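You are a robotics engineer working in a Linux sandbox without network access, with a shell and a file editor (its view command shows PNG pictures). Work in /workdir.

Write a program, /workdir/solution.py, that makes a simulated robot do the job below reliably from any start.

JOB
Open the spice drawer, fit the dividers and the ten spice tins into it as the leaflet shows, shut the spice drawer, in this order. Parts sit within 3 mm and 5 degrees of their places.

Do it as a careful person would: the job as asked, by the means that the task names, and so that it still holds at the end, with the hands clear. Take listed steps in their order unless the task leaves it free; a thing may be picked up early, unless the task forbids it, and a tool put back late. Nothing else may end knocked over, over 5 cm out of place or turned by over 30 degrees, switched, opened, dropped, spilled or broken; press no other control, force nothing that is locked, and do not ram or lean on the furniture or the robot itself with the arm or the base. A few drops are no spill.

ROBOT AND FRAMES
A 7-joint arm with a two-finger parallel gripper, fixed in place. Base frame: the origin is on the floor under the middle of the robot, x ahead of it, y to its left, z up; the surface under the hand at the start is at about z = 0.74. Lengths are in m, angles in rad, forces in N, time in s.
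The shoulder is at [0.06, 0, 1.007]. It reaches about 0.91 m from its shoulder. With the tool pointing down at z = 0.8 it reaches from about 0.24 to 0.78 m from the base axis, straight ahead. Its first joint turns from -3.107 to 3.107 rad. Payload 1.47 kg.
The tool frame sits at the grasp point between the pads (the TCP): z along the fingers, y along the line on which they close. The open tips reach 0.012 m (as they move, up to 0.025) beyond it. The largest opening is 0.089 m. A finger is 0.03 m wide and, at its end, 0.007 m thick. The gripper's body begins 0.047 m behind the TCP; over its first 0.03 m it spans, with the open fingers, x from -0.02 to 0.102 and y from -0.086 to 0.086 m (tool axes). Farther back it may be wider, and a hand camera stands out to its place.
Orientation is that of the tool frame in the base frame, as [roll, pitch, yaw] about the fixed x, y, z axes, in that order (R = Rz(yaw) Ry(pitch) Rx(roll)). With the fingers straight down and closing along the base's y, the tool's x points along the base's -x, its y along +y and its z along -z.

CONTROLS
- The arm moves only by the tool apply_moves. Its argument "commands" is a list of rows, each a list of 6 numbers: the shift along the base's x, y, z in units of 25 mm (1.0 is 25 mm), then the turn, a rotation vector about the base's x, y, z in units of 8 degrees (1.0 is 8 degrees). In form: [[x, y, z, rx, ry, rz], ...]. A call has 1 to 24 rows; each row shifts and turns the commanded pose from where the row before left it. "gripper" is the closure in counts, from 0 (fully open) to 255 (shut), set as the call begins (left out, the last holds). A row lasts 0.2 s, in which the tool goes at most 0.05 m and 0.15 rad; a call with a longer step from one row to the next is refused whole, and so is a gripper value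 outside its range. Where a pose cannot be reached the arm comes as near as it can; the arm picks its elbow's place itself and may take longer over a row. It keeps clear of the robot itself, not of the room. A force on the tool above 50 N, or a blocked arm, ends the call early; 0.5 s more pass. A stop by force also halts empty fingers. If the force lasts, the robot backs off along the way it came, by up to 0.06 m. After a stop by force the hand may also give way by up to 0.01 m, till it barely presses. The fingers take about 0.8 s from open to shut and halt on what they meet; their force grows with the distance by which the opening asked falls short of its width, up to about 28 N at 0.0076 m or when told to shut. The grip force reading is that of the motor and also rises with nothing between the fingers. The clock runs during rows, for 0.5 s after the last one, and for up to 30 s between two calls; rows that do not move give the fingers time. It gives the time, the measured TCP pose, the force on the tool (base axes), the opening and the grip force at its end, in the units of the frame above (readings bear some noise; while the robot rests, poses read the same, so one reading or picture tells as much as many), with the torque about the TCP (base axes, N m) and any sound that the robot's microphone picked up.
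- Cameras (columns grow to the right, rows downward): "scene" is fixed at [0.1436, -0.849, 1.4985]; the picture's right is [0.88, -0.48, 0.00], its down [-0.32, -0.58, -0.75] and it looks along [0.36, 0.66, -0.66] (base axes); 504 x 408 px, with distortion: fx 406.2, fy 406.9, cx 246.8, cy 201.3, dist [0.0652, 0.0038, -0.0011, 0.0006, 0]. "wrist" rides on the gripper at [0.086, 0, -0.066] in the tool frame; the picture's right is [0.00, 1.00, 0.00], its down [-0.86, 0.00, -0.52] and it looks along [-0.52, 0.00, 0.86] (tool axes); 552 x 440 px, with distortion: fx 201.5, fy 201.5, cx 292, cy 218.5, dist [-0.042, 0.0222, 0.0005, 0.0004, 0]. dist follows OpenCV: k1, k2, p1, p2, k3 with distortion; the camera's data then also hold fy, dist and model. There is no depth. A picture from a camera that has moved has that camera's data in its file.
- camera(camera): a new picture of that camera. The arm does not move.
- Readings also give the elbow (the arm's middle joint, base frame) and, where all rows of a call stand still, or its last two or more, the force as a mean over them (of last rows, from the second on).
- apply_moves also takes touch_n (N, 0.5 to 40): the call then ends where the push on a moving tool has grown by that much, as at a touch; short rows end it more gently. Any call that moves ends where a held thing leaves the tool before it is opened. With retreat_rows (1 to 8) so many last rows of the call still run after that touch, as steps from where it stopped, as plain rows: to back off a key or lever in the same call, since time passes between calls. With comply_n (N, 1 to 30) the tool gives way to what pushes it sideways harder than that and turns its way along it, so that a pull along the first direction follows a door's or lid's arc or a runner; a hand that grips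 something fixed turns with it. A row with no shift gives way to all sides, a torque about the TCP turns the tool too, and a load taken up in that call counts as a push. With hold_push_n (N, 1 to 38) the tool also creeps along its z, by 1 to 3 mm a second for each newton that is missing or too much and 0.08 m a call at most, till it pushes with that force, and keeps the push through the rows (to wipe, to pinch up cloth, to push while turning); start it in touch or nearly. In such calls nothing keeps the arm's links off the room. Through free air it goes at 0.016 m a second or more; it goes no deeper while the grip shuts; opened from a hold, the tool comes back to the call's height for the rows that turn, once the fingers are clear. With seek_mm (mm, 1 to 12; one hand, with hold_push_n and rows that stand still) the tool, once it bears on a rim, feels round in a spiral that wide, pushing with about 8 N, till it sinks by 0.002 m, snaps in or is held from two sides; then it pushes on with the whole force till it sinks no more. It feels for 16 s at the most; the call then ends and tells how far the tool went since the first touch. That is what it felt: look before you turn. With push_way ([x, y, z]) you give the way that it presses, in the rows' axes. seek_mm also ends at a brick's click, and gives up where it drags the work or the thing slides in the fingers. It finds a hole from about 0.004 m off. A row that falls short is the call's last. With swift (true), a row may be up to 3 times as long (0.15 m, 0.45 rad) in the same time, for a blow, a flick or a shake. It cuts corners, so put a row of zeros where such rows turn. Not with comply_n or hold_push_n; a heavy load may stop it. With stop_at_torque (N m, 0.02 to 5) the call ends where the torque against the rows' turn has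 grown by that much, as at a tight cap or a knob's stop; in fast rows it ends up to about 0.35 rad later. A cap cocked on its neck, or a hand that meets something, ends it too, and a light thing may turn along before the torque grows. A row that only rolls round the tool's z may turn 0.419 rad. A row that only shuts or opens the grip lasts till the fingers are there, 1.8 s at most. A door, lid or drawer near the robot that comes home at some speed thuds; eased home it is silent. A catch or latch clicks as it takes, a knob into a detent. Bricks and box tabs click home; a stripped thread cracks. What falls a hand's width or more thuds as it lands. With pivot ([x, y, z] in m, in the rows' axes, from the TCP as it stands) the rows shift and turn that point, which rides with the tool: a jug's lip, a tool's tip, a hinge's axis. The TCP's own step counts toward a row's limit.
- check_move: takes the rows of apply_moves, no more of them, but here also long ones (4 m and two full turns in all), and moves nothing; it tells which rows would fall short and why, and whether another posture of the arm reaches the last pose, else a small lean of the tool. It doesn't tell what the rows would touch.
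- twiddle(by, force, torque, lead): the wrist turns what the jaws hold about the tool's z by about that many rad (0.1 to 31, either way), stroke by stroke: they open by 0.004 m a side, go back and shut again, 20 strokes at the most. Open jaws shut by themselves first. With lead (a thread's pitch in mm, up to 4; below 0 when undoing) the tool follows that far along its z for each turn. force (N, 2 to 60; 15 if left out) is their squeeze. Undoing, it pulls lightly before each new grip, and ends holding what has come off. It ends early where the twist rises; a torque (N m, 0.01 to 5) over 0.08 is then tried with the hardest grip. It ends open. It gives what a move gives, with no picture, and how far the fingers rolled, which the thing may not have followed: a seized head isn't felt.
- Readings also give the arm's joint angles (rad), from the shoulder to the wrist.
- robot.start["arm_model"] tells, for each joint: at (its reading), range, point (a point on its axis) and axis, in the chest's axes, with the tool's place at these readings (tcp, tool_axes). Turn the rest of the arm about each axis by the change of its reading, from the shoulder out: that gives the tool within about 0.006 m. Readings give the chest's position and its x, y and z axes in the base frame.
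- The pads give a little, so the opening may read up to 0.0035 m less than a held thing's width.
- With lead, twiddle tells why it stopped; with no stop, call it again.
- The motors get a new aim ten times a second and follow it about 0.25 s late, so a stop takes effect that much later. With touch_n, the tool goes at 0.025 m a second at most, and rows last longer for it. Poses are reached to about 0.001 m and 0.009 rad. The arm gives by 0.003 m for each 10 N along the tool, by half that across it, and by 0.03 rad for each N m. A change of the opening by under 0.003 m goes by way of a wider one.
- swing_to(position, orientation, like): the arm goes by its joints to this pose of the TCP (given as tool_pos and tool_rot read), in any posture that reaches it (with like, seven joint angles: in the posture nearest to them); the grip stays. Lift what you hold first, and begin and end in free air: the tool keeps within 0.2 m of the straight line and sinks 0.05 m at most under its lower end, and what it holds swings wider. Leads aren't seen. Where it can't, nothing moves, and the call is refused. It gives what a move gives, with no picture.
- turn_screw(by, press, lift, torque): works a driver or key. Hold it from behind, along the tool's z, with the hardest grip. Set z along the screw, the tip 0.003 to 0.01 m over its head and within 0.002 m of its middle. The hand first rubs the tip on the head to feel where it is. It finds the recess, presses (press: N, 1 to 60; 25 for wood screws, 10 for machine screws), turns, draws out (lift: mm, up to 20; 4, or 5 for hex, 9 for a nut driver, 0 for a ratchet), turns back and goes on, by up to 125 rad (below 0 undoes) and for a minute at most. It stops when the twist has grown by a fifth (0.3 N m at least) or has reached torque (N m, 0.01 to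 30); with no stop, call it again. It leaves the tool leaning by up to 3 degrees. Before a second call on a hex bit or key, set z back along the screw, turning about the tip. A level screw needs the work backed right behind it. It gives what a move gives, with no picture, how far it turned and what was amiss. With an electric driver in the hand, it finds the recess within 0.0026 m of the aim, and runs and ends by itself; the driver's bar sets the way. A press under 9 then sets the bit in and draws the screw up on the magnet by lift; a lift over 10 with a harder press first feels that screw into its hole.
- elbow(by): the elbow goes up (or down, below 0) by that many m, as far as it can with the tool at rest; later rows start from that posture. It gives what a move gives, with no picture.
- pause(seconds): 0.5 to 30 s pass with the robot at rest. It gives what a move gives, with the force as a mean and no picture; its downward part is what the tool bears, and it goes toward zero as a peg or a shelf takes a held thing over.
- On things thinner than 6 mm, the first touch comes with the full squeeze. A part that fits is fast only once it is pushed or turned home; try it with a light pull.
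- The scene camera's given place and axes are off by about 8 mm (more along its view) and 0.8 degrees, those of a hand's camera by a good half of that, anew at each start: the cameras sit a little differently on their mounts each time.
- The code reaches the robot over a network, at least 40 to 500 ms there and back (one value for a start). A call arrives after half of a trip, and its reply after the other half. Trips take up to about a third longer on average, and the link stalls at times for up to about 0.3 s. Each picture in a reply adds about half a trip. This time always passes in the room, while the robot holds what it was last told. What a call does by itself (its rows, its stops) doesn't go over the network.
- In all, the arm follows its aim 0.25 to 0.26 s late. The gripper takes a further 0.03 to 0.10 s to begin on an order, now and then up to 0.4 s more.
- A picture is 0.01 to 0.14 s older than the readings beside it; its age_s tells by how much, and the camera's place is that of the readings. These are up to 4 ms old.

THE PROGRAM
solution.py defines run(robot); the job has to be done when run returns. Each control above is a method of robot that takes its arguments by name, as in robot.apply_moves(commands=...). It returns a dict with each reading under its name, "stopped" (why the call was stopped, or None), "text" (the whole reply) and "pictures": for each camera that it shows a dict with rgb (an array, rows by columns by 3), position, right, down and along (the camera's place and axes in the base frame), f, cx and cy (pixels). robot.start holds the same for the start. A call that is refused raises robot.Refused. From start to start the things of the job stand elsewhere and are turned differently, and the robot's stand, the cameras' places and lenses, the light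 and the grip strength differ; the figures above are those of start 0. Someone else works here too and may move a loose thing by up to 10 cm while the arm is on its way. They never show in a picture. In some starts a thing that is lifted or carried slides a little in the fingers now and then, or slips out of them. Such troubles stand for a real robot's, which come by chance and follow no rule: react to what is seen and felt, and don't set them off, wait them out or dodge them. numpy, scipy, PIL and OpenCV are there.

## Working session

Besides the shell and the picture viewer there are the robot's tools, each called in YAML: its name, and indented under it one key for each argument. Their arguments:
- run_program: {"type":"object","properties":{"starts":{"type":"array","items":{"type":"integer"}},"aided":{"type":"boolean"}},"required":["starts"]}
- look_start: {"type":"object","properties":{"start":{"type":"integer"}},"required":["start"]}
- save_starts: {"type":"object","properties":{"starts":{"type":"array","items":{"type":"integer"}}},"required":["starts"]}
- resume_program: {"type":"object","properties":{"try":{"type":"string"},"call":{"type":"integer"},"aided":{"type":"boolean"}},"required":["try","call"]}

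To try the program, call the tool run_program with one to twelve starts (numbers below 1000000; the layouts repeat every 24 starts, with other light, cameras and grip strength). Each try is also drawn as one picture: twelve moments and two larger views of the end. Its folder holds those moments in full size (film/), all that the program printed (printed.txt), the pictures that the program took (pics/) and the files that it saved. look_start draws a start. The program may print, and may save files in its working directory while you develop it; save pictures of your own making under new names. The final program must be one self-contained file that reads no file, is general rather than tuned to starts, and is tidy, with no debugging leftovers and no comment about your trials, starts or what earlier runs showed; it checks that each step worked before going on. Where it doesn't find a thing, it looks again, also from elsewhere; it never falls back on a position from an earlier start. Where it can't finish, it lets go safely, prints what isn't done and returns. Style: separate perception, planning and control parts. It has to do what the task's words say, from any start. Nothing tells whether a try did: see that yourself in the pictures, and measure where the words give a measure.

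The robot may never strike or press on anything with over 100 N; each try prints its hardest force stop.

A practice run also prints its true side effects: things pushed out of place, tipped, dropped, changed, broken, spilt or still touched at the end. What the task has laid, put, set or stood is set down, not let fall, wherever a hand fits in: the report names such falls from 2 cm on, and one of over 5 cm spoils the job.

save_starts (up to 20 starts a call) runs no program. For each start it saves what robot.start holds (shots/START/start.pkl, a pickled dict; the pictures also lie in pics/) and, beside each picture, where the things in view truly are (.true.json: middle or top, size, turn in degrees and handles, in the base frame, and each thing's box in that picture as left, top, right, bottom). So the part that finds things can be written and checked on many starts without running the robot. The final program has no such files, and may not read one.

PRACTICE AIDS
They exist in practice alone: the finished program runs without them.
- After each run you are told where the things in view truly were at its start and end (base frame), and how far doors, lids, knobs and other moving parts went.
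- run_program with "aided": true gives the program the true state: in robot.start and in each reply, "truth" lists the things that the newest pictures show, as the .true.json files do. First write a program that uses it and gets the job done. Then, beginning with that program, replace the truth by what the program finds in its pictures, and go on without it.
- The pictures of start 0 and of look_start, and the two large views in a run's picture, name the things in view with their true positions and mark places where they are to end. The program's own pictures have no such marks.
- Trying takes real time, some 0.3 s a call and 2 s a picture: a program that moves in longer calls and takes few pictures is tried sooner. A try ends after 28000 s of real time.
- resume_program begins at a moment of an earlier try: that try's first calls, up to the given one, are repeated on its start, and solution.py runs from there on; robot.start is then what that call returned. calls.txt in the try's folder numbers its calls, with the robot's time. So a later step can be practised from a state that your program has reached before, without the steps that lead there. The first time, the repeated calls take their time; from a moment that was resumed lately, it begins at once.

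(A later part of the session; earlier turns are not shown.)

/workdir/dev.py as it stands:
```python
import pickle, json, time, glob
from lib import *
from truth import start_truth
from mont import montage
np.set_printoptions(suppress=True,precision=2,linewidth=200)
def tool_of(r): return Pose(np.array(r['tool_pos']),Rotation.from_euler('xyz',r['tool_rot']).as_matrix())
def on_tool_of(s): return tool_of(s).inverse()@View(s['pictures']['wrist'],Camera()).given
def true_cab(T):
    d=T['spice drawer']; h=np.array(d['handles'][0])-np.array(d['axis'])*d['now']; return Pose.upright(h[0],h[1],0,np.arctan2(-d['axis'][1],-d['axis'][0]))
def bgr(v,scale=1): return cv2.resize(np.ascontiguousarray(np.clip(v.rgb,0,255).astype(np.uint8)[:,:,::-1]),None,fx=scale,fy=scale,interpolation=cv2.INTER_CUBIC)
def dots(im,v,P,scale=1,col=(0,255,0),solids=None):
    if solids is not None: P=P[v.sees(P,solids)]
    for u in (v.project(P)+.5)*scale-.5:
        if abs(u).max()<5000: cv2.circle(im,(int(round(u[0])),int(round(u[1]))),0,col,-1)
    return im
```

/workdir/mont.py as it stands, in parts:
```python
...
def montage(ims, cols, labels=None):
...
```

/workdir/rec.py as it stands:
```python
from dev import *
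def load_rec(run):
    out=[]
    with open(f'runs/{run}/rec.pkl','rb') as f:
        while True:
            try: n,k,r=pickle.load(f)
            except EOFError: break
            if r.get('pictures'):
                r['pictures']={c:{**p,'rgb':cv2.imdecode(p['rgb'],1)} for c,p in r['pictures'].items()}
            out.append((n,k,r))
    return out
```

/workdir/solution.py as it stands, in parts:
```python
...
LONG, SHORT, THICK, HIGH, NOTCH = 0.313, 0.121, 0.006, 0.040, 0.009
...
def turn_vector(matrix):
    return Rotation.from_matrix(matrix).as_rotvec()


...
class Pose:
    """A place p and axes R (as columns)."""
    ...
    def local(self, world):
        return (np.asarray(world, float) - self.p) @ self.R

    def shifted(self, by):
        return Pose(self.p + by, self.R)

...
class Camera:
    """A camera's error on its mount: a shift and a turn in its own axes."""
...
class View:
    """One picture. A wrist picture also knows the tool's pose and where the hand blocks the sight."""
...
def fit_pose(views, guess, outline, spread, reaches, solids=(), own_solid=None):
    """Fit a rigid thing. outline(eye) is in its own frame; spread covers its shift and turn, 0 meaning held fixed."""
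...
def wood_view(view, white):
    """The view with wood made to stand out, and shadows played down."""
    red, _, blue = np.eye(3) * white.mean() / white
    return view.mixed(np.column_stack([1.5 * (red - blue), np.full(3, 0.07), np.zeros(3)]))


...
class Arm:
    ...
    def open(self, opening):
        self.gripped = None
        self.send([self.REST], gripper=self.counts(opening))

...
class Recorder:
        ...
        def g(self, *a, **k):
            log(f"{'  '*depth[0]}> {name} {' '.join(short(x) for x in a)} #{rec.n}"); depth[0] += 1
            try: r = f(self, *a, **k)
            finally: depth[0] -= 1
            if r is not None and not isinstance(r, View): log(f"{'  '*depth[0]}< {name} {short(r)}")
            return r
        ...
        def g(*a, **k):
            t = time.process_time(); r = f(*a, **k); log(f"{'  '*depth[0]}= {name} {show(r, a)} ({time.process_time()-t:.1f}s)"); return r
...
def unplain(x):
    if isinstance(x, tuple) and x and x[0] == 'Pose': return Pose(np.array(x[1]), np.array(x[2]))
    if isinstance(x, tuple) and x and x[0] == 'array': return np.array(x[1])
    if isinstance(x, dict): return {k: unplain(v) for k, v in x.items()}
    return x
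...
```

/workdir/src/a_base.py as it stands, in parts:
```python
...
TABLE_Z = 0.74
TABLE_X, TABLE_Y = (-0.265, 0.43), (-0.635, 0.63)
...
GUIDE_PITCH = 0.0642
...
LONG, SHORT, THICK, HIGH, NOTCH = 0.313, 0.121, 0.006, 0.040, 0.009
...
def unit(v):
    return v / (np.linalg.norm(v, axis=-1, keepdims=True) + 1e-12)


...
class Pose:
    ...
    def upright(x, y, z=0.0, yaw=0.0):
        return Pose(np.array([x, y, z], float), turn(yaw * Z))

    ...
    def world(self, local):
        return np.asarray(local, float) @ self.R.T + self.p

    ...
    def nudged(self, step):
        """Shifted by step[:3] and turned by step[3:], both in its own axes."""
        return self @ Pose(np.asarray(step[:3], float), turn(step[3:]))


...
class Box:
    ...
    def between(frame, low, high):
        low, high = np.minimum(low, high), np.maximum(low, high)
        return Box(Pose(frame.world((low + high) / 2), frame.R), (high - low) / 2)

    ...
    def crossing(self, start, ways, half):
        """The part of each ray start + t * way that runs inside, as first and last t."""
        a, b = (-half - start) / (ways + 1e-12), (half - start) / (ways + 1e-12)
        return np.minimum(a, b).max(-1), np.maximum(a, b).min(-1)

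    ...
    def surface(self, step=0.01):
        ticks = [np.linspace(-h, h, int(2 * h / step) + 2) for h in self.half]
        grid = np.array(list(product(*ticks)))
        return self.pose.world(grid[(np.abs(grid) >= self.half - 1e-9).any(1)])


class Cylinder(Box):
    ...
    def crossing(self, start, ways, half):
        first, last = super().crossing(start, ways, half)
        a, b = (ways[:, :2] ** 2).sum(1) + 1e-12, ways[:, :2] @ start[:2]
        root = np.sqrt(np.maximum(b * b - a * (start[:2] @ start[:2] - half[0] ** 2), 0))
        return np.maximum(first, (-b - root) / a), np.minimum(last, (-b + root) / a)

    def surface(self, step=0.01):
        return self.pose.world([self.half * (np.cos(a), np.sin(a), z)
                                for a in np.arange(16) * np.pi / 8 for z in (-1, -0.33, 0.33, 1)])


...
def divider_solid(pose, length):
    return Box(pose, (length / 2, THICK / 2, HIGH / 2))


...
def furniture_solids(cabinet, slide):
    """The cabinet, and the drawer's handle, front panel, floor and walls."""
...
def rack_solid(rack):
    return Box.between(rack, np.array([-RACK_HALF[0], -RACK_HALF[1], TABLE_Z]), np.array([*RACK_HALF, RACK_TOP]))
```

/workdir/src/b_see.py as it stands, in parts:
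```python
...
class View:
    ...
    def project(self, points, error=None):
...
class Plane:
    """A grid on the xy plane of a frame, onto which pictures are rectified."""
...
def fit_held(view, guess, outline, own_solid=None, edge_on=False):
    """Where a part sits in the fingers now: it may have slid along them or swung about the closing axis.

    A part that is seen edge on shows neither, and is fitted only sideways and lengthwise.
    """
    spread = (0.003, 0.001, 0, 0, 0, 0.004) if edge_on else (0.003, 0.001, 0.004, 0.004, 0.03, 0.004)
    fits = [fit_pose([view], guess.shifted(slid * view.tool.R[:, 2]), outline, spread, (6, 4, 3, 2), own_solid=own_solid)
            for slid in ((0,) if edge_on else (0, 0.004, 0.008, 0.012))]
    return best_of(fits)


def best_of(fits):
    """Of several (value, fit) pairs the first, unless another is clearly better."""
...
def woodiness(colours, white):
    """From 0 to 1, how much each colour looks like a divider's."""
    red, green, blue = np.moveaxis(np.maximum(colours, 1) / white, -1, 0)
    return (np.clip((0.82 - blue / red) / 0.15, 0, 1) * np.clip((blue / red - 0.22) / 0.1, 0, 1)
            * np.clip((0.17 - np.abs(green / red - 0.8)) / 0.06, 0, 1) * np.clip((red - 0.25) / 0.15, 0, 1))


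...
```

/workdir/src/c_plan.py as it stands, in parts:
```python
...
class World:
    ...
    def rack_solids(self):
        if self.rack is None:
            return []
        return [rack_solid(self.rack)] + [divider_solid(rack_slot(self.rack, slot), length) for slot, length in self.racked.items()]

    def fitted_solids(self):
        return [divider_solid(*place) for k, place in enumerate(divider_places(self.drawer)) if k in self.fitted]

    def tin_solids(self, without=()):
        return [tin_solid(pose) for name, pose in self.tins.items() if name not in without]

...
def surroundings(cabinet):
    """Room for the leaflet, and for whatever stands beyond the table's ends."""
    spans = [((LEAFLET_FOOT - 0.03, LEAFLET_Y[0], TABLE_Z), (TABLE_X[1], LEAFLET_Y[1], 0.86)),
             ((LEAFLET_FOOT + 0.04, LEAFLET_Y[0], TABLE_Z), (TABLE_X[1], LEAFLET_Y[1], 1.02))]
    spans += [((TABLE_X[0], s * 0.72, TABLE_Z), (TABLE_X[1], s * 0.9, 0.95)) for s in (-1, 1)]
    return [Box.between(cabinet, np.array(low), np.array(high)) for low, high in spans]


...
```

```bash
cd /workdir && cat > t41.py <<'E'
from rec import *
R=load_rec('012_start30')
for t in R[-3][2]['truth']:
    if 'divider' in t['name'] or 'rack' in t['name']: print(t)
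print(R[-3][2].keys())
E
python t41.py; cat lib.py; cat build.sh; ls exp
```

```text
{'name': 'long divider', 'centre': [0.305, 0.418, 0.782], 'size': [0.313, 0.006, 0.04], 'yaw': -45.0, 'tilt': 0, 'foot_top_z': [0.762, 0.802]}
{'name': 'short divider', 'centre': [0.236, 0.485, 0.782], 'size': [0.121, 0.006, 0.04], 'yaw': 45.0, 'tilt': 0, 'foot_top_z': [0.762, 0.802]}
{'name': 'short divider', 'centre': [0.282, 0.44, 0.782], 'size': [0.121, 0.006, 0.04], 'yaw': 45.0, 'tilt': 0, 'foot_top_z': [0.762, 0.802]}
{'name': 'short divider', 'centre': [0.327, 0.395, 0.782], 'size': [0.121, 0.006, 0.04], 'yaw': 45.0, 'tilt': 0, 'foot_top_z': [0.762, 0.802]}
{'name': 'short divider', 'centre': [0.098, 0.617, 0.767], 'size': [0.121, 0.006, 0.04], 'yaw': 59.0, 'tilt': 7, 'foot_top_z': [0.74, 0.795]}
dict_keys(['stopped', 'text', 'time', 'tool_pos', 'tool_rot', 'wrist_force', 'wrist_torque', 'width', 'gripper_force', 'joint angles', 'elbow', "joints allow a turn about the tool's z of", 'chest position', 'chest axes', 'truth', 'pictures'])
"""Open the spice drawer, fit its dividers and ten tins as the leaflet shows, and shut it.

The file has five parts: measures of the parts, geometry, perception, planning and control, and
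then the job that ties them together. Lengths are in m, angles in rad and forces in N.
"""
from copy import copy
from dataclasses import dataclass, field, replace
from functools import lru_cache, partial
from itertools import product

import cv2
import numpy as np
from scipy import ndimage
from scipy.optimize import linear_sum_assignment
from scipy.spatial.transform import Rotation

# ======================================================================================
# Measures of the parts
# ======================================================================================
# The cabinet's frame has its origin under the middle of the shut drawer's handle, x into the
# cabinet, y to the left and z as in the base frame.

TABLE_Z = 0.74
TABLE_X, TABLE_Y = (-0.265, 0.43), (-0.635, 0.63)
CABINET_X, CABINET_HALF, CABINET_TOP, BOARD = (0.040, 0.252), 0.2053, 0.854, 0.014
HANDLE_Z, HANDLE_HALF, HANDLE_RADIUS = 0.798, 0.129, 0.007
PANEL_X, PANEL_HALF, PANEL_Z = (0.0424, 0.0579), 0.1897, (0.747, 0.838)
TRAY_X, TRAY_HALF, TRAY_FLOOR, TRAY_TOP = (0.063, 0.186), 0.1575, 0.762, 0.8085
BACK_WALL, SIDE_WALL = 0.008, 0.0095
TRAY_MIDDLE = sum(TRAY_X) / 2
TRAVEL = 0.175
GUIDE_PITCH = 0.0642
LEAFLET_FOOT, LEAFLET_Y, LEAFLET_LEAN, LEAFLET_HEIGHT = 0.165, (0.22, 0.65), 0.546, 0.31
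PLAN_PITCH = 0.0234

LONG, SHORT, THICK, HIGH, NOTCH = 0.313, 0.121, 0.006, 0.040, 0.009
RACK_HALF, RACK_FLOOR, RACK_TOP, RACK_PITCH, RIB_PAIR = (0.055, 0.103), 0.748, 0.760, 0.042, 0.018
TIN_RADIUS, BODY_RADIUS, TIN_HEIGHT, LID_HEIGHT = 0.023, 0.0221, 0.060, 0.014

# Lid colours, as red, green and blue relative to the table's.
TIN_COLOURS = {
    "paprika": (0.85, 0.27, 0.27), "basil": (0.39, 0.65, 0.43), "salt": (1.11, 1.17, 1.25),
    "sumac": (0.51, 0.36, 0.80), "curry": (1.08, 0.96, 0.28), "poppy seed": (0.29, 0.47, 0.91),
    "turmeric": (1.08, 0.59, 0.30), "pepper": (0.28, 0.29, 0.33), "mint": (0.34, 0.73, 0.82),
    "cinnamon": (0.55, 0.40, 0.32),
}

SHOULDER = np.array([0.06, 0.0, 1.007])
UPPER_ARM, FOREARM, WRIST_OFFSET, WRIST_TO_TCP = 0.2977, 0.3512, 0.076, 0.2467
FULL_OPENING = 0.089
BODY_RIM = (0.042, 0.0, -0.047)     # where the gripper's body cuts off the wrist camera's sight

# ======================================================================================
# Geometry
# ======================================================================================

X, Y, Z = np.eye(3)


def wrap(angle):
    return (angle + np.pi) % (2 * np.pi) - np.pi


def turn(vector):
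    """The rotation matrix of a rotation vector."""
    return cv2.Rodrigues(np.asarray(vector, float))[0]


def turn_vector(matrix):
    return Rotation.from_matrix(matrix).as_rotvec()


def unit(v):
    return v / (np.linalg.norm(v, axis=-1, keepdims=True) + 1e-12)


def heading(angle):
    return np.array([np.cos(angle), np.sin(angle), 0.0])


def bearing(point):
    """The direction in which the shoulder sees a point."""
    return np.arctan2(point[1] - SHOULDER[1], point[0] - SHOULDER[0])


@dataclass(frozen=True, eq=False)
class Pose:
    """A place p and axes R (as columns)."""
    p: np.ndarray
    R: np.ndarray

    @staticmethod
    def upright(x, y, z=0.0, yaw=0.0):
        return Pose(np.array([x, y, z], float), turn(yaw * Z))

    @property
    def yaw(self):
        return np.arctan2(self.R[1, 0], self.R[0, 0])

    def __matmul__(self, other):
        return Pose(self.p + self.R @ other.p, self.R @ other.R)

    def inverse(self):
        return Pose(-self.R.T @ self.p, self.R.T)

    def world(self, local):
        return np.asarray(local, float) @ self.R.T + self.p

    def local(self, world):
        return (np.asarray(world, float) - self.p) @ self.R

    def shifted(self, by):
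        return Pose(self.p + by, self.R)

    def at_height(self, z):
        return self.shifted((z - self.p[2]) * Z)

    def nudged(self, step):
        """Shifted by step[:3] and turned by step[3:], both in its own axes."""
        return self @ Pose(np.asarray(step[:3], float), turn(step[3:]))


def hand_pose(point, yaw, lean=0.0, way=None):
    """The tool at a point, its camera facing along yaw, its fingers leant towards way."""
    way = bearing(point) if way is None else way
    down = turn(yaw * Z) @ np.diag([-1.0, 1.0, -1.0])
    return Pose(np.asarray(point, float), turn(lean * heading(way - np.pi / 2)) @ down)


class Box:
    def __init__(self, pose, half):
        self.pose, self.half = pose, np.asarray(half, float)

    @staticmethod
    def between(frame, low, high):
        low, high = np.minimum(low, high), np.maximum(low, high)
        return Box(Pose(frame.world((low + high) / 2), frame.R), (high - low) / 2)

    def excess(self, points):
        return np.abs(self.pose.local(points)) - self.half

    def distance(self, points):
        """Signed distance of points from the surface."""
        over = self.excess(points)
        return np.linalg.norm(np.maximum(over, 0), axis=-1) + np.minimum(over.max(-1), 0)

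    def crossing(self, start, ways, half):
        """The part of each ray start + t * way that runs inside, as first and last t."""
        a, b = (-half - start) / (ways + 1e-12), (half - start) / (ways + 1e-12)
        return np.minimum(a, b).max(-1), np.maximum(a, b).min(-1)

    def hides(self, eye, points, skin=0.0005):
        start = self.pose.local(eye)
        first, last = self.crossing(start, self.pose.local(points) - start, self.half - skin)
        return (first < last) & (first < 1) & (last > 0)

    def corners(self):
        return self.pose.world(self.half * np.array(list(product((-1, 1), repeat=3))))

    def surface(self, step=0.01):
        ticks = [np.linspace(-h, h, int(2 * h / step) + 2) for h in self.half]
        grid = np.array(list(product(*ticks)))
        return self.pose.world(grid[(np.abs(grid) >= self.half - 1e-9).any(1)])


class Cylinder(Box):
    """Round about its pose's z; half is (radius, radius, half height)."""

    def excess(self, points):
        q = self.pose.local(points)
        return np.stack([np.hypot(q[..., 0], q[..., 1]), np.abs(q[..., 2])], -1) - self.half[1:]

    def crossing(self, start, ways, half):
        first, last = super().crossing(start, ways, half)
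        a, b = (ways[:, :2] ** 2).sum(1) + 1e-12, ways[:, :2] @ start[:2]
        root = np.sqrt(np.maximum(b * b - a * (start[:2] @ start[:2] - half[0] ** 2), 0))
        return np.maximum(first, (-b - root) / a), np.minimum(last, (-b + root) / a)

    def surface(self, step=0.01):
        return self.pose.world([self.half * (np.cos(a), np.sin(a), z)
                                for a in np.arange(16) * np.pi / 8 for z in (-1, -0.33, 0.33, 1)])


def tin_solid(pose):
    return Cylinder(pose, (TIN_RADIUS, TIN_RADIUS, TIN_HEIGHT / 2))


def divider_solid(pose, length):
    return Box(pose, (length / 2, THICK / 2, HIGH / 2))


def tip_reach(opening):
    """How far the fingertips stand out beyond the TCP; they swing on a parallelogram."""
    return np.sqrt(0.055 ** 2 - (opening / 2 - 0.009) ** 2) - 0.030


def finger_solids(tool, opening):
    """Boxes that enclose the pads, the fingers' backs, their joints and their links."""
    gap, tip = opening / 2, tip_reach(opening)
    spans = [((-0.015, gap, tip - 0.014), (0.015, gap + 0.007, tip)),
             ((-0.015, gap, tip - 0.056), (0.015, gap + 0.014, tip - 0.014)),
             ((-0.018, gap + 0.005, tip - 0.056), (0.018, gap + 0.023, tip - 0.038)),
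             ((-0.018, gap * 0.6 + 0.005, -0.060), (0.018, gap + 0.033, tip - 0.050)),
             ((-0.018, gap * 0.6 + 0.005, -0.075), (0.018, gap * 0.6 + 0.060, tip - 0.060))]
    return [Box.between(tool, np.multiply(low, (1, s, 1)), np.multiply(high, (1, s, 1))) for low, high in spans for s in (-1, 1)]


def hand_solids(tool, opening):
    """The fingers, the gripper's body and its camera."""
    spans = [((-0.022, -0.062, -0.080), (0.022, 0.062, -0.047)),
             ((-0.040, -0.060, -0.150), (0.040, 0.060, -0.077)),
             ((0.020, -0.030, -0.095), (0.103, 0.030, -0.047))]
    return finger_solids(tool, opening) + [Box.between(tool, np.array(low), np.array(high)) for low, high in spans]


def drawer_frame(cabinet, slide):
    return cabinet.shifted(-slide * cabinet.R[:, 0])


def furniture_solids(cabinet, slide):
    """The cabinet, and the drawer's handle, front panel, floor and walls."""
    drawer, outer = drawer_frame(cabinet, slide), TRAY_HALF + SIDE_WALL
    back, r = TRAY_X[1] + BACK_WALL, HANDLE_RADIUS
    spans = [((-r, -HANDLE_HALF - r, HANDLE_Z - r), (r, HANDLE_HALF + r, HANDLE_Z + r)),
             ((PANEL_X[0], -PANEL_HALF, PANEL_Z[0]), (PANEL_X[1], PANEL_HALF, PANEL_Z[1])),
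             ((PANEL_X[1], -outer, PANEL_Z[0]), (back, outer, TRAY_FLOOR)),
             ((PANEL_X[1], -outer, TRAY_FLOOR), (TRAY_X[0], outer, TRAY_TOP)),
             ((TRAY_X[1], -outer, TRAY_FLOOR), (back, outer, TRAY_TOP))]
    for s in (-1, 1):
        spans += [((PANEL_X[1], s * TRAY_HALF, TRAY_FLOOR), (back, s * outer, TRAY_TOP)),
                  ((0, s * HANDLE_HALF - r, HANDLE_Z - r), (PANEL_X[0], s * HANDLE_HALF + r, HANDLE_Z + r))]
    case = Box.between(cabinet, np.array([CABINET_X[0], -CABINET_HALF, TABLE_Z]),
                       np.array([CABINET_X[1], CABINET_HALF, CABINET_TOP]))
    return [case] + [Box.between(drawer, np.array(low), np.array(high)) for low, high in spans]


def leaflet_frame(cabinet):
    """x runs to the reader's right and y down the sheet, from the middle of its foot."""
    down = -np.array([np.sin(LEAFLET_LEAN), 0, np.cos(LEAFLET_LEAN)])
    return cabinet @ Pose(np.array([LEAFLET_FOOT, np.mean(LEAFLET_Y), TABLE_Z]),
                          np.column_stack([-Y, down, np.cross(-Y, down)]))


def divider_places(drawer):
    """Where the long divider and the four short ones belong, with their lengths."""
    z = TRAY_FLOOR + HIGH / 2
    places = [(drawer @ Pose.upright(TRAY_MIDDLE, 0, z, np.pi / 2), LONG)]
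    return places + [(drawer @ Pose.upright(TRAY_MIDDLE, (1.5 - k) * GUIDE_PITCH, z, np.pi), SHORT) for k in range(4)]


def cell_place(drawer, cell):
    """The middle of a tin in its cell; cells count from the left, the back row first."""
    row, column = divmod(cell, 5)
    from_middle = (TRAY_X[1] - TRAY_MIDDLE + THICK / 2) / 2
    return drawer @ Pose.upright(TRAY_MIDDLE + from_middle * (1 - 2 * row), (2 - column) * GUIDE_PITCH,
                                 TRAY_FLOOR + TIN_HEIGHT / 2, np.pi)


def rack_slot(rack, index):
    """The middle of a divider in one of the rack's five slots; the rack's x runs along them."""
    return rack @ Pose.upright(0, (index - 2) * RACK_PITCH, RACK_FLOOR + HIGH / 2)


def rack_solid(rack):
    return Box.between(rack, np.array([-RACK_HALF[0], -RACK_HALF[1], TABLE_Z]), np.array([*RACK_HALF, RACK_TOP]))


# ======================================================================================
# Perception: pictures
# ======================================================================================

class Camera:
    """A camera's error on its mount: a shift and a turn in its own axes."""

    def __init__(self):
        self.error = np.zeros(6)


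class View:
    """One picture. A wrist picture also knows the tool's pose and where the hand blocks the sight."""

    def __init__(self, picture, camera, on_tool=None, opening=0.0):
        self.rgb = np.asarray(picture["rgb"], np.float32)
        self.camera = camera
        self.given = Pose(np.array(picture["position"], float),
                          Rotation.from_matrix(np.column_stack(
                              [picture[k] for k in ("right", "down", "along")])).as_matrix())
        self.focal = np.array([picture["f"], picture.get("fy", picture["f"])], float)
        self.centre = np.array([picture["cx"], picture["cy"]], float)
        self.dist = np.array(picture.get("dist", np.zeros(5)), float)
        self.tool = None if on_tool is None else self.given @ on_tool.inverse()
        self.usable = np.zeros(self.rgb.shape[:2], np.uint8)
        self.usable[3:-3, 3:-3] = 1
        if self.tool is not None:
            self.mask_hand(opening)

    def mask_hand(self, opening):
        hand = np.zeros_like(self.usable)
        for solid in finger_solids(self.tool, opening):
            outline = cv2.convexHull(self.project(solid.corners()).astype(np.float32))
            cv2.fillConvexPoly(hand, np.round(outline).astype(np.int32), 1)
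        hand[int(self.project(self.tool.world(BODY_RIM))[1]):] = 1
        margin = 7 if self.camera.error.any() else 21
        self.usable[cv2.dilate(hand, np.ones((margin, margin), np.uint8)) > 0] = 0

    def mixed(self, matrix):
        """The same view with its colour channels mixed."""
        other = copy(self)
        other.rgb = self.rgb @ matrix.astype(np.float32)
        return other

    def pose(self, error=None):
        return self.given.nudged(self.camera.error if error is None else error)

    @property
    def eye(self):
        return self.pose().p

    def project(self, points, error=None):
        q = self.pose(error).local(points)
        x, y = np.moveaxis(q[..., :2] / np.maximum(q[..., 2:], 1e-3), -1, 0)
        r2 = np.minimum(x * x + y * y, 5.0)
        k1, k2, p1, p2, k3 = self.dist
        radial = 1 + r2 * (k1 + r2 * (k2 + r2 * k3))
        bent = np.stack([x * radial + 2 * p1 * x * y + p2 * (r2 + 2 * x * x),
                         y * radial + 2 * p2 * x * y + p1 * (r2 + 2 * y * y)], -1)
        return np.clip(bent * self.focal + self.centre, -1e4, 1e4)

    def sees(self, points, solids=()):
        """Which of these points are in the picture and hidden neither by the hand nor by the solids."""
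        points = np.asarray(points, float)
        flat, eye = points.reshape(-1, 3), self.eye
        pixels = np.clip(np.round(self.project(flat)).astype(int), 0, np.array(self.usable.shape[::-1]) - 1)
        seen = (self.usable[pixels[:, 1], pixels[:, 0]] > 0) & (self.pose().local(flat)[:, 2] > 0.01)
< truncated lines 341-1397 >
... = world.rack
            if not self.spot_rack(arm.look(), expected):
                self.find_rack()
            elif np.linalg.norm(world.rack.world((0, 0.1, 0)) - goal.world((0, 0.1, 0))) + np.linalg.norm(world.rack.p - goal.p) < 0.01:
                return
            elif np.linalg.norm(world.rack.p - expected.p) < 0.015 and self.take(rack_grasp(world.rack), RIB_PAIR, RIB_PAIR + 0.011):
                held = arm.pose.inverse() @ world.rack
                try:
                    arm.move([goal @ held.inverse()], arm.SLOW, touch=12)
                    arm.settle(goal @ held.inverse(), 0.002, tries=1)
                except Slipped:
                    pass
                world.rack = Pose.upright(*(arm.pose @ held).p[:2], 0, (arm.pose @ held).yaw)
                arm.open(RIB_PAIR + 0.011)
        raise Unfinished("the rack could not be moved")

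    def make_way(self):
        """Move the rack and the tins out of the drawer's way, and look that it is clear."""
        world = self.world
        for _ in range(4):
            place = plan_rack_place(world)
            if place is None:
                raise Unfinished("there is no room for the rack beside the open drawer")
            in_way, rack_stays = tins_to_move(world), np.allclose(place.p, world.rack.p) and np.allclose(place.R, world.rack.R)
            if rack_stays and not in_way:
                return
            if not rack_stays:
                self.rack_home = self.rack_home or world.rack
                self.drag_rack(place)
            for name in in_way:
                self.park_tin(name)
            self.find_tins(list(TIN_COLOURS))
        raise Unfinished("the drawer's way could not be cleared")

    def return_rack(self):
        if self.rack_home is not None:
            self.drag_rack(self.rack_home)

    # ---- The drawer ----

    def slide_drawer(self, slide):
        """Take the handle, bring the drawer near one end of its travel and ease it against the stop."""
        arm, world = self.arm, self.world
        grasp = handle_grasp(world.cabinet, world.slide)
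        self.travel(grasp.shifted(0.09 * Z), HANDLE_OPENING)
        if not self.take(grasp, 2 * HANDLE_RADIUS, HANDLE_OPENING, 0.002):
            return
        start, before, outward = arm.aim, world.slide, -world.cabinet.R[:, 0]
        beyond = 0.004 if slide else -0.004
        try:
            for _ in range(3):
                if not arm.move([start.shifted((slide - before - 2 * beyond) * outward)], touch=12):
                    break
            arm.move([start.shifted((slide - before + beyond) * outward)], arm.CREEP / 2, touch=5)
        except Slipped:
            pass
        world.move_drawer(float(np.clip(before + (arm.pose.p - start.p) @ outward, 0, TRAVEL)))
        arm.open(HANDLE_OPENING)
        self.rise(0.09)

    def open_drawer(self):
        world = self.world
        for _ in range(3):
            self.slide_drawer(TRAVEL)
            if world.slide > TRAVEL - 0.01:
                views = [self.look_from(*spot) for spot in DRAWER_VIEWS]
                world.cabinet, slide, fit = calibrate(self.shut_views, views, world.cabinet, world.slide, (6, 4, 3, 2, 2), world.tin_solids())
                world.move_drawer(slide)
                if fit.support > 0.6 and slide > TRAVEL - 0.005:
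                    return
        raise Unfinished("the drawer did not open")

    def keep_drawer_open(self):
        if self.world.slide < TRAVEL - 0.006:
            self.slide_drawer(TRAVEL)

    def shut_drawer(self):
        world = self.world
        for _ in range(3):
            self.slide_drawer(0.0)
            self.check_slide(self.look_from(-0.06, 0.0, 0.93, -np.pi / 2))
            if world.slide < 0.002:
                return
        raise Unfinished("the drawer did not shut")

    # ---- The dividers ----

    def take_divider(self, slot):
        """Grip the divider in a slot of the rack; gives its pose in the tool's frame, or None."""
        arm, world, length = self.arm, self.world, self.world.racked[slot]
        planned = racked_grasp(world, slot)
        if planned is None:
            raise Unfinished("a divider cannot be grasped")
        self.travel(planned.shifted(HOVER * Z), DIVIDER_OPENING)
        view, expected = arm.look(), rack_slot(world.rack, slot)
        if not self.spot_rack(view, world.rack):
            self.find_rack()
            return None
        pose, fit = fit_standing_divider([wood_view(view, world.white)], rack_slot(world.rack, slot), length, world.hiders())
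        if fit.support < 0.7 or np.linalg.norm(pose.p - expected.p) > 0.008 or abs(wrap(pose.yaw - expected.yaw)) > 0.1:
            return None
        grasp = pose @ expected.inverse() @ planned
        if not self.take(grasp, THICK, DIVIDER_OPENING):
            return None
        return arm.pose.inverse() @ Pose.upright(*pose.p, hand_angles(arm.pose)[0])

    def see_held_divider(self, held, length):
        view = self.arm.look()
        pose, fit = fit_held(wood_view(view, self.world.white), view.tool @ held, partial(divider_outline, length),
                             partial(divider_solid, length=length), edge_on=length == SHORT)
        self.check_slide(view, [divider_solid(pose, length)])
        return view.tool.inverse() @ pose if fit.support > 0.6 else held

    def ease_in(self, held):
        """Work the held divider down past the tray's rim, giving way wherever it catches; tells whether it is through."""
        arm, step = self.arm, -0.0007 * Z
        for _ in range(28):
            arm.move([arm.aim.shifted(step)], dwell=2)
            pose = arm.pose @ held
            foot, along = pose.world(-HIGH / 2 * Z), pose.R[:, 0]
            if foot[2] < TRAY_TOP - 0.008:
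                return True
            tipping = np.cross(along, Z) @ (arm.torque + np.cross(arm.pose.p - foot, arm.force))
            caught = np.sign(tipping) if abs(tipping) > 0.06 else 0
            load = max(abs(tipping) / 0.12, arm.force[2] / 3)
            step = 0.0002 * np.clip(arm.force, -5, 5) * (1, 1, 0) - 0.0005 * caught * along - 0.0015 * np.clip(1.5 - load, -0.5, 1) * Z
        return False

    def insert_divider(self, index, held):
        """Bring the held divider into its guides and down to the tray's floor; tells whether it got there."""
        arm, world = self.arm, self.world
        length = divider_places(world.drawer)[index][1]

        def tool_for(foot):
            return divider_places(world.drawer)[index][0].at_height(foot + HIGH / 2) @ held.inverse()

        for _ in range(3):
            self.travel(tool_for(PANEL_Z[1] + 0.012), load=divider_solid(held, length).surface())
            held = self.see_held_divider(held, length)
            arm.move([tool_for(TRAY_TOP + 0.011)], touch=3)
            arm.move([tool_for(TRAY_TOP - 0.009)], 0.0009, touch=1.8)
            if self.ease_in(held):
                for _ in range(3):
                    arm.move([arm.aim.at_height(tool_for(TRAY_FLOOR - 0.004).p[2])], 0.003, touch=7)
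                    if arm.pose.p[2] < tool_for(TRAY_FLOOR + 0.012).p[2]:
                        return True
            arm.move([arm.aim.at_height(tool_for(TRAY_TOP + 0.012).p[2])], arm.SLOW)
        return False

    def press_home(self):
        """Let go of a divider and press it down with the shut fingertips; tells whether its top is then at its height."""
        arm, top = self.arm, TRAY_FLOOR + HIGH
        arm.open(DIVIDER_RELEASE)
        arm.move([arm.aim.at_height(top + tip_reach(0) + 0.015)])
        arm.open(0)
        arm.move([arm.aim.at_height(top + tip_reach(0) - 0.006)], 0.003, touch=8)
        miss = arm.pose.p[2] - tip_reach(0) - top
        self.rise(0.04)
        return abs(miss) < 0.0025

    def fit_divider(self, index):
        arm, world = self.arm, self.world
        for _ in range(8):
            self.keep_drawer_open()
            slot = max(world.racked)
            held = self.take_divider(slot)
            if held is None:
                continue
            del world.racked[slot]
            try:
                self.rise(0.025, arm.SLOW)
                if not self.insert_divider(index, held):
                    break
            except Slipped:
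                world.racked[slot] = divider_places(world.drawer)[index][1]
                continue
            if self.press_home():
                world.fitted.add(index)
                return
            break
        raise Unfinished("a divider could not be fitted")

    # ---- The tins ----

    def take_tin(self, name, choose_grasp):
        """Follow a tin to where it is now and grip it; gives its pose in the tool's frame, or None if no grasp suits."""
        arm, world = self.arm, self.world
        for _ in range(8):
            planned, expected = choose_grasp(world, name), world.tins[name]
            if planned is None:
                return None
            opening = TIN_RELEASE if world.in_tray(name) else TIN_OPENING
            self.travel(planned.shifted(HOVER * Z), opening)
            if not self.spot_tin(name, 0.15):
                self.find_tins(self.loose_tins())
                continue
            moved = world.tins[name].p - expected.p
            if np.linalg.norm(moved) > 0.006:
                continue
            if self.take(planned.shifted(moved), 2 * TIN_RADIUS, opening):
                return arm.pose.inverse() @ Pose.upright(*world.tins[name].p, hand_angles(arm.pose)[0])
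            self.find_tins(self.loose_tins())
        raise Unfinished(f"the {name} tin could not be gripped")

    def set_tin_down(self, name, tool, held, tolerance):
        """Lower the held tin till it stands and let go; tells whether it reached the height of its place."""
        arm = self.arm
        if not arm.move([tool.shifted(0.004 * Z)], touch=3):
            arm.move([tool.shifted(-0.004 * Z)], arm.CREEP, touch=2.5)
        if arm.pose.p[2] > tool.p[2] + 0.014:
            return False
        arm.settle(tool.at_height(arm.pose.p[2] + 0.0005), tolerance, held.world([(0, 0, -TIN_HEIGHT / 2)]))
        self.world.tins[name] = Pose.upright(*(arm.pose @ held).p[:2], (tool @ held).p[2])
        arm.open(TIN_RELEASE)
        self.rise(HOVER)
        return True

    def park_tin(self, name):
        """Move a tin to a free place on the table, if the hand can get at it."""
        world = self.world
        held = self.take_tin(name, any_tin_grasp)
        try:
            while held is not None:
                tool = plan_parking(world, name, held)
                if tool is None:
                    raise Unfinished(f"there is no room for the {name} tin")
                self.travel(tool.shifted(0.025 * Z), load=tin_solid(held).surface(), without=[name])
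                if self.set_tin_down(name, tool, held, 0.002):
                    return
                self.find_tins([other for other in self.loose_tins() if other != name])
        except Slipped:
            self.find_tins(self.loose_tins())

    def place_tin(self, name, cell, held):
        arm, world = self.arm, self.world
        if self.tin_miss(name, cell) < 0.009 and self.set_tin_down(name, cell_place(world.drawer, cell) @ held.inverse(), held, 0.001):
            return
        above = cell_place(world.drawer, cell).at_height(PANEL_Z[1] + TIN_HEIGHT / 2)
        self.travel(above @ held.inverse(), load=tin_solid(held).surface(), without=[name])
        for attempt in range(3):
            view = arm.look()
            pose, fit = fit_held(view, view.tool @ held, tin_outline)
            slid = (view.tool @ held).local(pose.world(-TIN_HEIGHT / 2 * Z))[:2]
            if fit.support > 0.5 and (attempt or np.linalg.norm(slid) > 0.005):
                held = view.tool.inverse() @ pose
            self.check_slide(view, [tin_solid(pose)])
            tool = cell_place(world.drawer, cell) @ held.inverse()
            arm.move([tool.shifted(0.052 * Z)])
            if self.set_tin_down(name, tool, held, 0.001):
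                return
            arm.move([above @ held.inverse()])
        raise Unfinished(f"the {name} tin does not go into its cell")

    def tin_miss(self, name, cell):
        return np.linalg.norm(self.world.tins[name].p - cell_place(self.world.drawer, cell).p)

    def fit_tin(self, name, cell):
        world = self.world
        for _ in range(8):
            self.keep_drawer_open()
            held = self.take_tin(name, upright_tin_grasp)
            if held is None:
                self.park_tin(name)
                continue
            try:
                self.place_tin(name, cell, held)
            except Slipped:
                self.find_tins(self.loose_tins())
                continue
            if self.spot_tin(name, 0.045) and self.tin_miss(name, cell) < 0.0018:
                return
        raise Unfinished(f"the {name} tin could not be fitted")

    # ---- The whole ----

    def survey(self):
        self.find_cabinet()
        self.read_leaflet()
        if self.world.rack is None:
            self.find_rack()
        views = [self.look_from(*spot) for spot in TIN_VIEWS]
        self.shut_views += views
        self.refine_cabinet()
        self.find_tins(list(TIN_COLOURS), views)

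    def fit_dividers(self):
        for index in range(5):
            self.fit_divider(index)

    def fit_tins(self):
        for cell, name in enumerate(self.plan):
            self.fit_tin(name, cell)

    def withdraw(self):
        """Set down whatever is still held, and take the hand away."""
        arm = self.arm
        if arm.gripped:
            width, arm.gripped = arm.gripped, None
            arm.move([arm.pose.at_height(TABLE_Z + 0.03)], touch=3)
            arm.open(width + 0.01)
        arm.move([drawn_in(arm.pose.at_height(max(arm.pose.p[2], 1.03)))])


def run(robot):
    job = Job(robot)
    steps = [("look over the table", job.survey), ("clear the drawer's way", job.make_way), ("open the drawer", job.open_drawer),
             ("fit the dividers", job.fit_dividers), ("fit the tins", job.fit_tins), ("shut the drawer", job.shut_drawer),
             ("put the rack back", job.return_rack)]
    try:
        while steps:
            steps[0][1]()
            print("Done:", steps.pop(0)[0])
    except (Unfinished, robot.Refused) as trouble:
        print(f"Stopped, as {trouble}. Not done:", "; ".join(step for step, _ in steps))
    job.withdraw()
#!/bin/bash
# ./build.sh            dev build;  ./build.sh final   clean build;  ./build.sh STATEFILE EXPFILE   resume build
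cd /workdir
cat src/a_base.py src/b_see.py src/c_plan.py src/d_control.py src/e_job.py > lib.py
if [ "$1" = final ]; then cp lib.py solution.py
elif [ -n "$1" ]; then (cat lib.py src/z_dev.py $2; echo -n "STATE = "; cat $1; echo) > solution.py
else (cat lib.py src/z_dev.py; echo "STATE = None") > solution.py; fi
python -c "import lib, solution" && (python -m pyflakes lib.py 2>/dev/null; true)
e1.py
e2.py
```

```bash
cd /workdir && cat > t42.py <<'E'
from rec import *
import ast, re, os, sys
import solution
def state_of(run,n): return solution.unplain(ast.literal_eval(open(f'runs/{run}/state_{n}.txt').read()))
for run in sorted(os.listdir('runs')):
    if not run.startswith(('011','012')): continue
    txt=open(f'runs/{run}/dev.txt').read()
    m=re.search(r'> see_held_divider P\[\s*(\S+)\s+(\S+)\s+([^\s\]]+)\s*\]y\S+ 0.3130 #(\d+)',txt)
    if not m: continue
    n=int(m[4])+1; R=load_rec(run)
    n0=max(k for k in [int(f[6:-4]) for f in os.listdir(f'runs/{run}') if f.startswith('state_')] if k<n)
    st=state_of(run,n0); cam=Camera(); cam.error=st['error']; ot=Pose(st['on_tool'].p,st['on_tool'].R)
    r=R[n][2]; v=wood_view(View(r['pictures']['wrist'],cam,ot,0.006),st['world']['white'])
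    held=Pose(np.array([float(m[k]) for k in (1,2,3)])/1e3,np.diag([-1.,1,-1])); g=v.tool@held
    t=[t for t in r['truth'] if 'long' in t['name']][0]
    print(run,'held',held.p*1e3,'true move',g.local(t['centre'])*1e3,'tilt',t['tilt'],t['foot_top_z'])
    for sp in (0.03,0.0):
        out=[]
        for slid in (0,0.004,0.008):
            p,f=fit_pose([v],g.shifted(slid*v.tool.R[:,2]),partial(divider_outline,LONG),(0.003,0.001,0.004,0.004,sp,0.004),(6,4,3,2),own_solid=partial(divider_solid,length=LONG))
            out.append(f"{np.round(g.local(p.p)[[0,2]]*1e3,1)} {np.degrees(turn_vector(g.R.T@p.R))[1]:.1f} s{f.support:.2f}")
        print('    ',sp,' | '.join(out))
    if run=='012_start42':
        im=bgr(View(r['pictures']['wrist'],cam,ot,0.006),2); cv2.imwrite('o.png',im[:,300:900])
E
python t42.py 2>&1 | tail -60
```

```text
011_start22 held [-0.3  0.1 28. ] true move [ 0. -0.  0.] tilt 0 [0.85, 0.89]
     0.03 [-0.3  0.4] -0.0 s1.00 | [-0.3  0.4] -0.0 s1.00 | [-1.5 -6. ] 1.8 s0.55
     0.0 [-0.3  0.4] -0.0 s1.00 | [-0.3  0.4] -0.0 s1.00 | [-1.3 -6.5] -0.0 s0.51
011_start46 held [-0.   0.1 26.8] true move [ 0.2  0.  -2.2] tilt 0 [0.846, 0.887]
     0.03 [-0.4 -1.6] 0.1 s1.00 | [-0.4 -1.6] 0.1 s1.00 | [-1.  -3.9] 2.5 s0.67
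     0.0 [-0.4 -1.6] -0.0 s1.00 | [-0.4 -1.6] -0.0 s1.00 | [-0.4 -1.7] -0.0 s1.00
011_start94 held [-0.7  0.2 29.4] true move [-0.2 -0.3  0.1] tilt 0 [0.849, 0.889]
     0.03 [-1.1  0.6] -0.2 s0.95 | [-1.1  0.6] -0.2 s0.95 | [-1.9 -5.8] 5.8 s0.84
     0.0 [-1.1  0.7] 0.0 s0.92 | [-1.1  0.7] 0.0 s0.92 | [-0.6 -8.5] 0.0 s0.54
012_start118 held [-0.5 -0.2 28.5] true move [ 0.3  0.7 -0.2] tilt 0 [0.85, 0.89]
     0.03 [-0.2  0.2] 0.4 s1.00 | [-0.2  0.2] 0.4 s1.00 | [-1.1 -7.2] 2.6 s0.80
     0.0 [-0.1  0.4] 0.0 s1.00 | [-0.1  0.3] -0.0 s1.00 | [-0.1 -8.6] -0.0 s0.65
012_start24 held [ 0.7 -0.6 30. ] true move [-0.6  1.6 -0.8] tilt 0 [0.851, 0.892]
     0.03 [ 0.1 -0.2] -0.9 s1.00 | [ 0.1 -0.3] -0.9 s1.00 | [-0.4 -2. ] 1.2 s0.91
     0.0 [-0.2 -0.8] -0.0 s0.94 | [-0.2 -0.9] -0.0 s0.94 | [-0.4 -7.1] -0.0 s0.77
012_start28 held [-0.  -0.3 29.2] true move [-0.3 -0.2 -0.3] tilt 0 [0.849, 0.889]
     0.03 [-0.6 -0.8] 0.2 s0.96 | [-0.6 -0.8] 0.2 s0.94 | [-0.9 -5.5] 4.2 s0.92
     0.0 [-0.6 -0.7] -0.0 s0.94 | [-0.6 -0.7] -0.0 s0.94 | [-0.4 -7.1] -0.0 s0.60
012_start30 held [64.4 -0.2 28.4] true move [-0.2 -0.7 -3.7] tilt 2 [0.84, 0.893]
     0.03 [-0.7 -3. ] -2.4 s1.00 | [-1.9 -1.7] 2.2 s0.98 | [-2.5 -0.9] 4.5 s0.96
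     0.0 [-1.3 -2.3] 0.0 s0.88 | [-1.3 -2.4] -0.0 s0.88 | [-1.9 -7.8] -0.0 s0.81
012_start32 held [-1.2  0.4 28.5] true move [-0.6 -0.7  0.6] tilt 0 [0.85, 0.89]
     0.03 [-1.3  1.2] -0.2 s1.00 | [-1.5 -3.8] 4.0 s0.96 | [-2.2 -5.1] 5.9 s0.73
     0.0 [-1.4  1.2] -0.0 s1.00 | [-0.2 -0.7] 0.0 s0.88 | [-0.9 -8. ] -0.0 s0.71
012_start33 held [58.9  0.7 43. ] true move [-2.  -0.8 -0. ] tilt 0 [0.85, 0.892]
     0.03 [-1.5 -2.4] -0.4 s0.50 | [ 0.2 -5.7] 2.0 s0.66 | [ 1.1 -7.2] 1.6 s0.64
     0.0 [-1.5 -2.4] 0.0 s0.51 | [  4.4 -13.1] 0.0 s0.56 | [  4.5 -13.2] 0.0 s0.56
012_start39 held [-0.2 -0.5 27.6] true move [0.3 0.  0.4] tilt 0 [0.85, 0.891]
     0.03 [-0.6  0.5] -0.4 s1.00 | [-2.8 -3.6] 5.5 s0.98 | [-2.8 -3.7] 5.5 s0.96
     0.0 [-0.8  0.5] -0.0 s1.00 | [-0.8  0.5] 0.0 s1.00 | [-1.1 -6.7] -0.0 s0.71
012_start42 held [-0.6  0.3 29.1] true move [-0.4 -0.7 -3.5] tilt 0 [0.846, 0.887]
     0.03 [-0.3  1.8] -5.3 s1.00 | [-1.3 -2.9] -0.0 s1.00 | [-2.8 -6.4] 4.6 s0.81
     0.0 [-1.3 -2.9] 0.0 s1.00 | [-1.3 -2.9] 0.0 s1.00 | [-1.3 -2.9] -0.0 s1.00
012_start47 held [-0.8 -1.  28.8] true move [ 1.3  1.9 -0.2] tilt 0 [0.849, 0.889]
     0.03 [0.7 0.5] -0.2 s1.00 | [ 0.5 -1.1] 1.3 s0.69 | [-0.8 -9.9] 2.1 s0.73
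     0.0 [0.6 0.4] 0.0 s1.00 | [0.6 0.4] 0.0 s1.00 | [ -0.5 -10.7] -0.0 s0.56
```

```bash
cd /workdir && cp -r src src_012 && python - <<'E'
import re
def sub(f, old, new):
    s=open(f).read(); assert s.count(old)==1, (f, old, s.count(old)); open(f,'w').write(s.replace(old,new))
A,B,C,D,J='src/a_base.py','src/b_see.py','src/c_plan.py','src/d_control.py','src/e_job.py'
sub(A,'''    def hides(self, eye, points, skin=0.0005):''','''    def depth(self, eye, rays):
        """How far each ray runs till it meets the surface."""
        first, last = self.crossing(self.pose.local(eye), rays @ self.pose.R, self.half)
        return np.where((first < last) & (first > 0), first, np.inf)

    def hides(self, eye, points, skin=0.0005):''')
sub(A,'''        return np.minimum(a, b).max(-1), np.maximum(a, b).min(-1)''','''        return reduce(np.maximum, np.minimum(a, b).T), reduce(np.minimum, np.maximum(a, b).T)''')
sub(A,'from functools import lru_cache, partial','from functools import lru_cache, partial, reduce')
sub(A,'''def leaflet_frame(cabinet):''','''def table_solid(cabinet):
    return Box.between(cabinet, np.array([TABLE_X[0], TABLE_Y[0], TABLE_Z - 0.03]), np.array([TABLE_X[1], TABLE_Y[1], TABLE_Z]))


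def leaflet_frame(cabinet):''')
sub(B,'''    def sees(self, points, solids=()):
        """Which of these points are in the picture and hidden neither by the hand nor by the solids."""
        points = np.asarray(points, float)
        flat, eye = points.reshape(-1, 3), self.eye
        pixels = np.clip(np.round(self.project(flat)).astype(int), 0, np.array(self.usable.shape[::-1]) - 1)
        seen = (self.usable[pixels[:, 1], pixels[:, 0]] > 0) & (self.pose().local(flat)[:, 2] > 0.01)
''','''    def rays(self):
        """The direction in which each pixel looks, row by row."""
        pixels = np.indices(self.usable.shape, np.float32)[::-1].reshape(2, -1).T
        flat = cv2.undistortPoints(((pixels - self.centre) / self.focal)[:, None], np.eye(3), self.dist)[:, 0]
        return unit(np.column_stack([flat, np.ones(len(flat))])) @ self.pose().R.T

    def pixel_numbers(self, points):
        columns, rows = np.round(self.project(points)).astype(int).T
        return np.ravel_multi_index((rows, columns), self.usable.shape, mode="clip")

    def sees(self, points, solids=()):
        """Which of these points are in the picture and hidden neither by the hand nor by the solids."""
        points = np.asarray(points, float)
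        flat, eye = points.reshape(-1, 3), self.eye
        seen = (self.usable.flat[self.pixel_numbers(flat)] > 0) & (self.pose().local(flat)[:, 2] > 0.01)
''')
sub(B,'''    return best_of(fits)


def best_of(fits):''','''    return max(fits, key=lambda pair: pair[1].support + 0.03 * (pair is fits[0]) - np.linalg.norm(turn_vector(guess.R.T @ pair[0].R)))


def best_of(fits):''')
sub(B,'''# ======================================================================================
# Perception: the leaflet
''','''# ======================================================================================
# Perception: parts that have fallen, and may lie any way
# ======================================================================================

class Silhouette:
    """A picture's votes, from -1 to 1, on whether each pixel shows a part that is not accounted for."""

    def __init__(self, view, likeness, background, lookalikes):
        self.view, self.eye, self.rays = view, view.eye, view.rays()
        behind, alike = (reduce(np.minimum, (solid.depth(self.eye, self.rays) for solid in solids)) for solids in (background, lookalikes))
        self.free = np.minimum(behind, alike)
        explained = ndimage.binary_dilation(((alike < behind) | np.isinf(behind)).reshape(likeness.shape), iterations=3)
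        self.votes = (np.minimum(2 * likeness - 1, ~explained) * view.usable).ravel()

    def votes_at(self, points):
        pixels = self.view.pixel_numbers(points)
        return self.votes[pixels] * (np.linalg.norm(points - self.eye, axis=1) < self.free[pixels])

    def cropped(self, solid):
        """Only the pixels that look at this solid, and no more than some thousands of them."""
        kept = np.flatnonzero((solid.depth(self.eye, self.rays) < np.inf) & (self.votes != 0))
        kept, part = np.random.default_rng(0).permutation(kept)[:9000], copy(self)
        part.rays, part.free, part.votes = self.rays[kept], self.free[kept], self.votes[kept]
        return part

    def votes_for(self, solid):
        return self.votes[solid.depth(self.eye, self.rays) < self.free]


def visual_hull(silhouettes, near):
    """The points round a place that no picture votes against, and that two or more vote for."""
    floor = Plane(Pose.upright(*near[:2], TABLE_Z), (-0.3, 0.3), (-0.3, 0.3), 0.003).points.reshape(-1, 3)
    layers = []
    for height in np.arange(0.002, 0.17, 0.004):
        votes = np.array([silhouette.votes_at(floor + height * Z) for silhouette in silhouettes])
        layers.append(floor[(votes.min(0) > -0.5) & (votes.sum(0) > 1.5)] + height * Z)
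    return np.vstack(layers)


def main_line(points, half_length, radius):
    """A frame whose x runs through the rod-shaped space of this size that holds most of the points."""
    pairs = points[np.random.default_rng(0).integers(len(points), size=(300, 2))]
    best = np.zeros(len(points), bool)
    for start, end in pairs:
        offsets = points - (start + end) / 2
        along = offsets @ unit(end - start)
        inside = (np.abs(along) < 1.2 * half_length) & ((offsets ** 2).sum(1) - along ** 2 < radius ** 2)
        best = inside if inside.sum() > best.sum() else best
    middle = points[best].mean(0)
    axis = np.linalg.svd(points[best] - middle, full_matrices=False)[2][0]
    aside = unit(np.cross(Z, axis))
    return Pose(middle, np.column_stack([axis, aside, np.cross(axis, aside)]))


def climb(score, pose, steps, scales):
    """Shift and turn a pose by ever smaller steps while its score rises; gives the score and the pose."""
    best = score(pose)
    for scale in scales:
        before = -np.inf
        while best > before:
            before = best
            for step in np.vstack([steps, -steps]) * scale:
                best, pose = max((best, pose), (score(pose.nudged(step)), pose.nudged(step)), key=lambda pair: pair[0])
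    return best, pose


def notch_points(length):
    spots, level = ([(k - 1.5) * GUIDE_PITCH for k in range(4)], 1) if length == LONG else ([0.0], -1)
    return np.array([(spot + x, 0, level * z) for spot in spots for x in (-0.0015, 0, 0.0015) for z in np.arange(0.004, 0.019, 0.002)])


def locate_fallen_divider(views, near, length, white, background, lookalikes):
    """The pose of a divider that lies near a point and is none of the lookalikes, or None."""
    silhouettes = [Silhouette(view, woodiness(cv2.GaussianBlur(view.rgb, (0, 0), 0.6), white), background, lookalikes) for view in views]
    hull = visual_hull(silhouettes, near)
    if len(hull) < 60:
        return None
    rough = main_line(hull, length / 2, HIGH * 0.6)
    crops = [silhouette.cropped(Box(rough, (0.8 * length, HIGH, HIGH))) for silhouette in silhouettes]

    def votes(pose):
        return np.concatenate([crop.votes_for(divider_solid(pose, length)) for crop in crops])

    steps = np.diag([1, 1, 1, 2 / HIGH, 2 / length, 2 / length])
    _, pose = max((climb(lambda pose: votes(pose).sum(), rough.nudged((0, 0, 0, roll, 0, 0)), steps, (0.008, 0.004, 0.002, 0.001, 0.0005))
                   for roll in np.radians([0, 30, 60, 90, 120, 150])), key=lambda pair: pair[0])
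    if votes(pose).sum() < 0.45 * max(len(votes(pose)), 300):
        return None
    return min((pose, pose.nudged((0, 0, 0, np.pi, 0, 0))), key=lambda way: np.mean(
        [silhouette.votes_at(way.world(notch_points(length))) for silhouette in silhouettes]) - 0.6 * way.R[2, 2])


# ======================================================================================
# Perception: the leaflet
''')
E
./build.sh && cat > t43.py <<'E'
from rec import *
import ast, os, sys, solution
def state_of(run,n): return solution.unplain(ast.literal_eval(open(f'runs/{run}/state_{n}.txt').read()))
def mk(x):
    if isinstance(x,solution.Pose): return Pose(x.p,x.R)
    if isinstance(x,dict): return {k:mk(v) for k,v in x.items()}
    return x
ims=[]
for run,n,length in (('011_start94',83,SHORT),('012_start35',99,LONG),('012_start30',179,SHORT)):
    R=load_rec(run)
    n0=max(k for k in [int(f[6:-4]) for f in os.listdir(f'runs/{run}') if f.startswith('state_')] if k<n)
    st=mk(state_of(run,n0)); cam=Camera(); cam.error=st['error']; w=World(**st['world']); del w.racked[max(w.racked)]
    idx=[i for i in range(n,len(R)) if R[i][0]=='camera'][:4]
    V=[View(R[i][2]['pictures']['wrist'],cam,st['on_tool'],R[i][2]['width']) for i in idx]
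    print(run,idx,[v.eye for v in V])
    t0=time.time()
    back=furniture_solids(w.cabinet,w.slide)+[table_solid(w.cabinet),rack_solid(w.rack)]
    alike=w.rack_solids()[1:]+w.fitted_solids()+w.tin_solids()+surroundings(w.cabinet)
    p=locate_fallen_divider(V,w.rack.p,length,w.white,back,alike)
    print(time.time()-t0, p and (p.p, p.R))
    print([t for t in R[idx[0]][2]['truth'] if 'divider' in t['name'] and t['tilt']>3])
    for v in V[:2]:
        s=Silhouette(v,woodiness(cv2.GaussianBlur(v.rgb,(0,0),0.6),w.white),back,alike)
        im=bgr(v)
        if p: dots(im,v,divider_solid(p,length).surface(0.05))
        ims+=[im,cv2.cvtColor(((s.votes.reshape(v.usable.shape)+1)*127).astype(np.uint8),cv2.COLOR_GRAY2BGR)]
cv2.imwrite('o.png',cv2.resize(montage(ims,4),None,fx=.8,fy=.8,interpolation=cv2.INTER_AREA))
E
python t43.py
```

```text
Traceback (most recent call last):
  File "/workdir/t43.py", line 14, in <module>
    V=[View(R[i][2]['pictures']['wrist'],cam,st['on_tool'],R[i][2]['width']) for i in idx]
                                                           ~~~~~~~^^^^^^^^^
KeyError: 'width'
```

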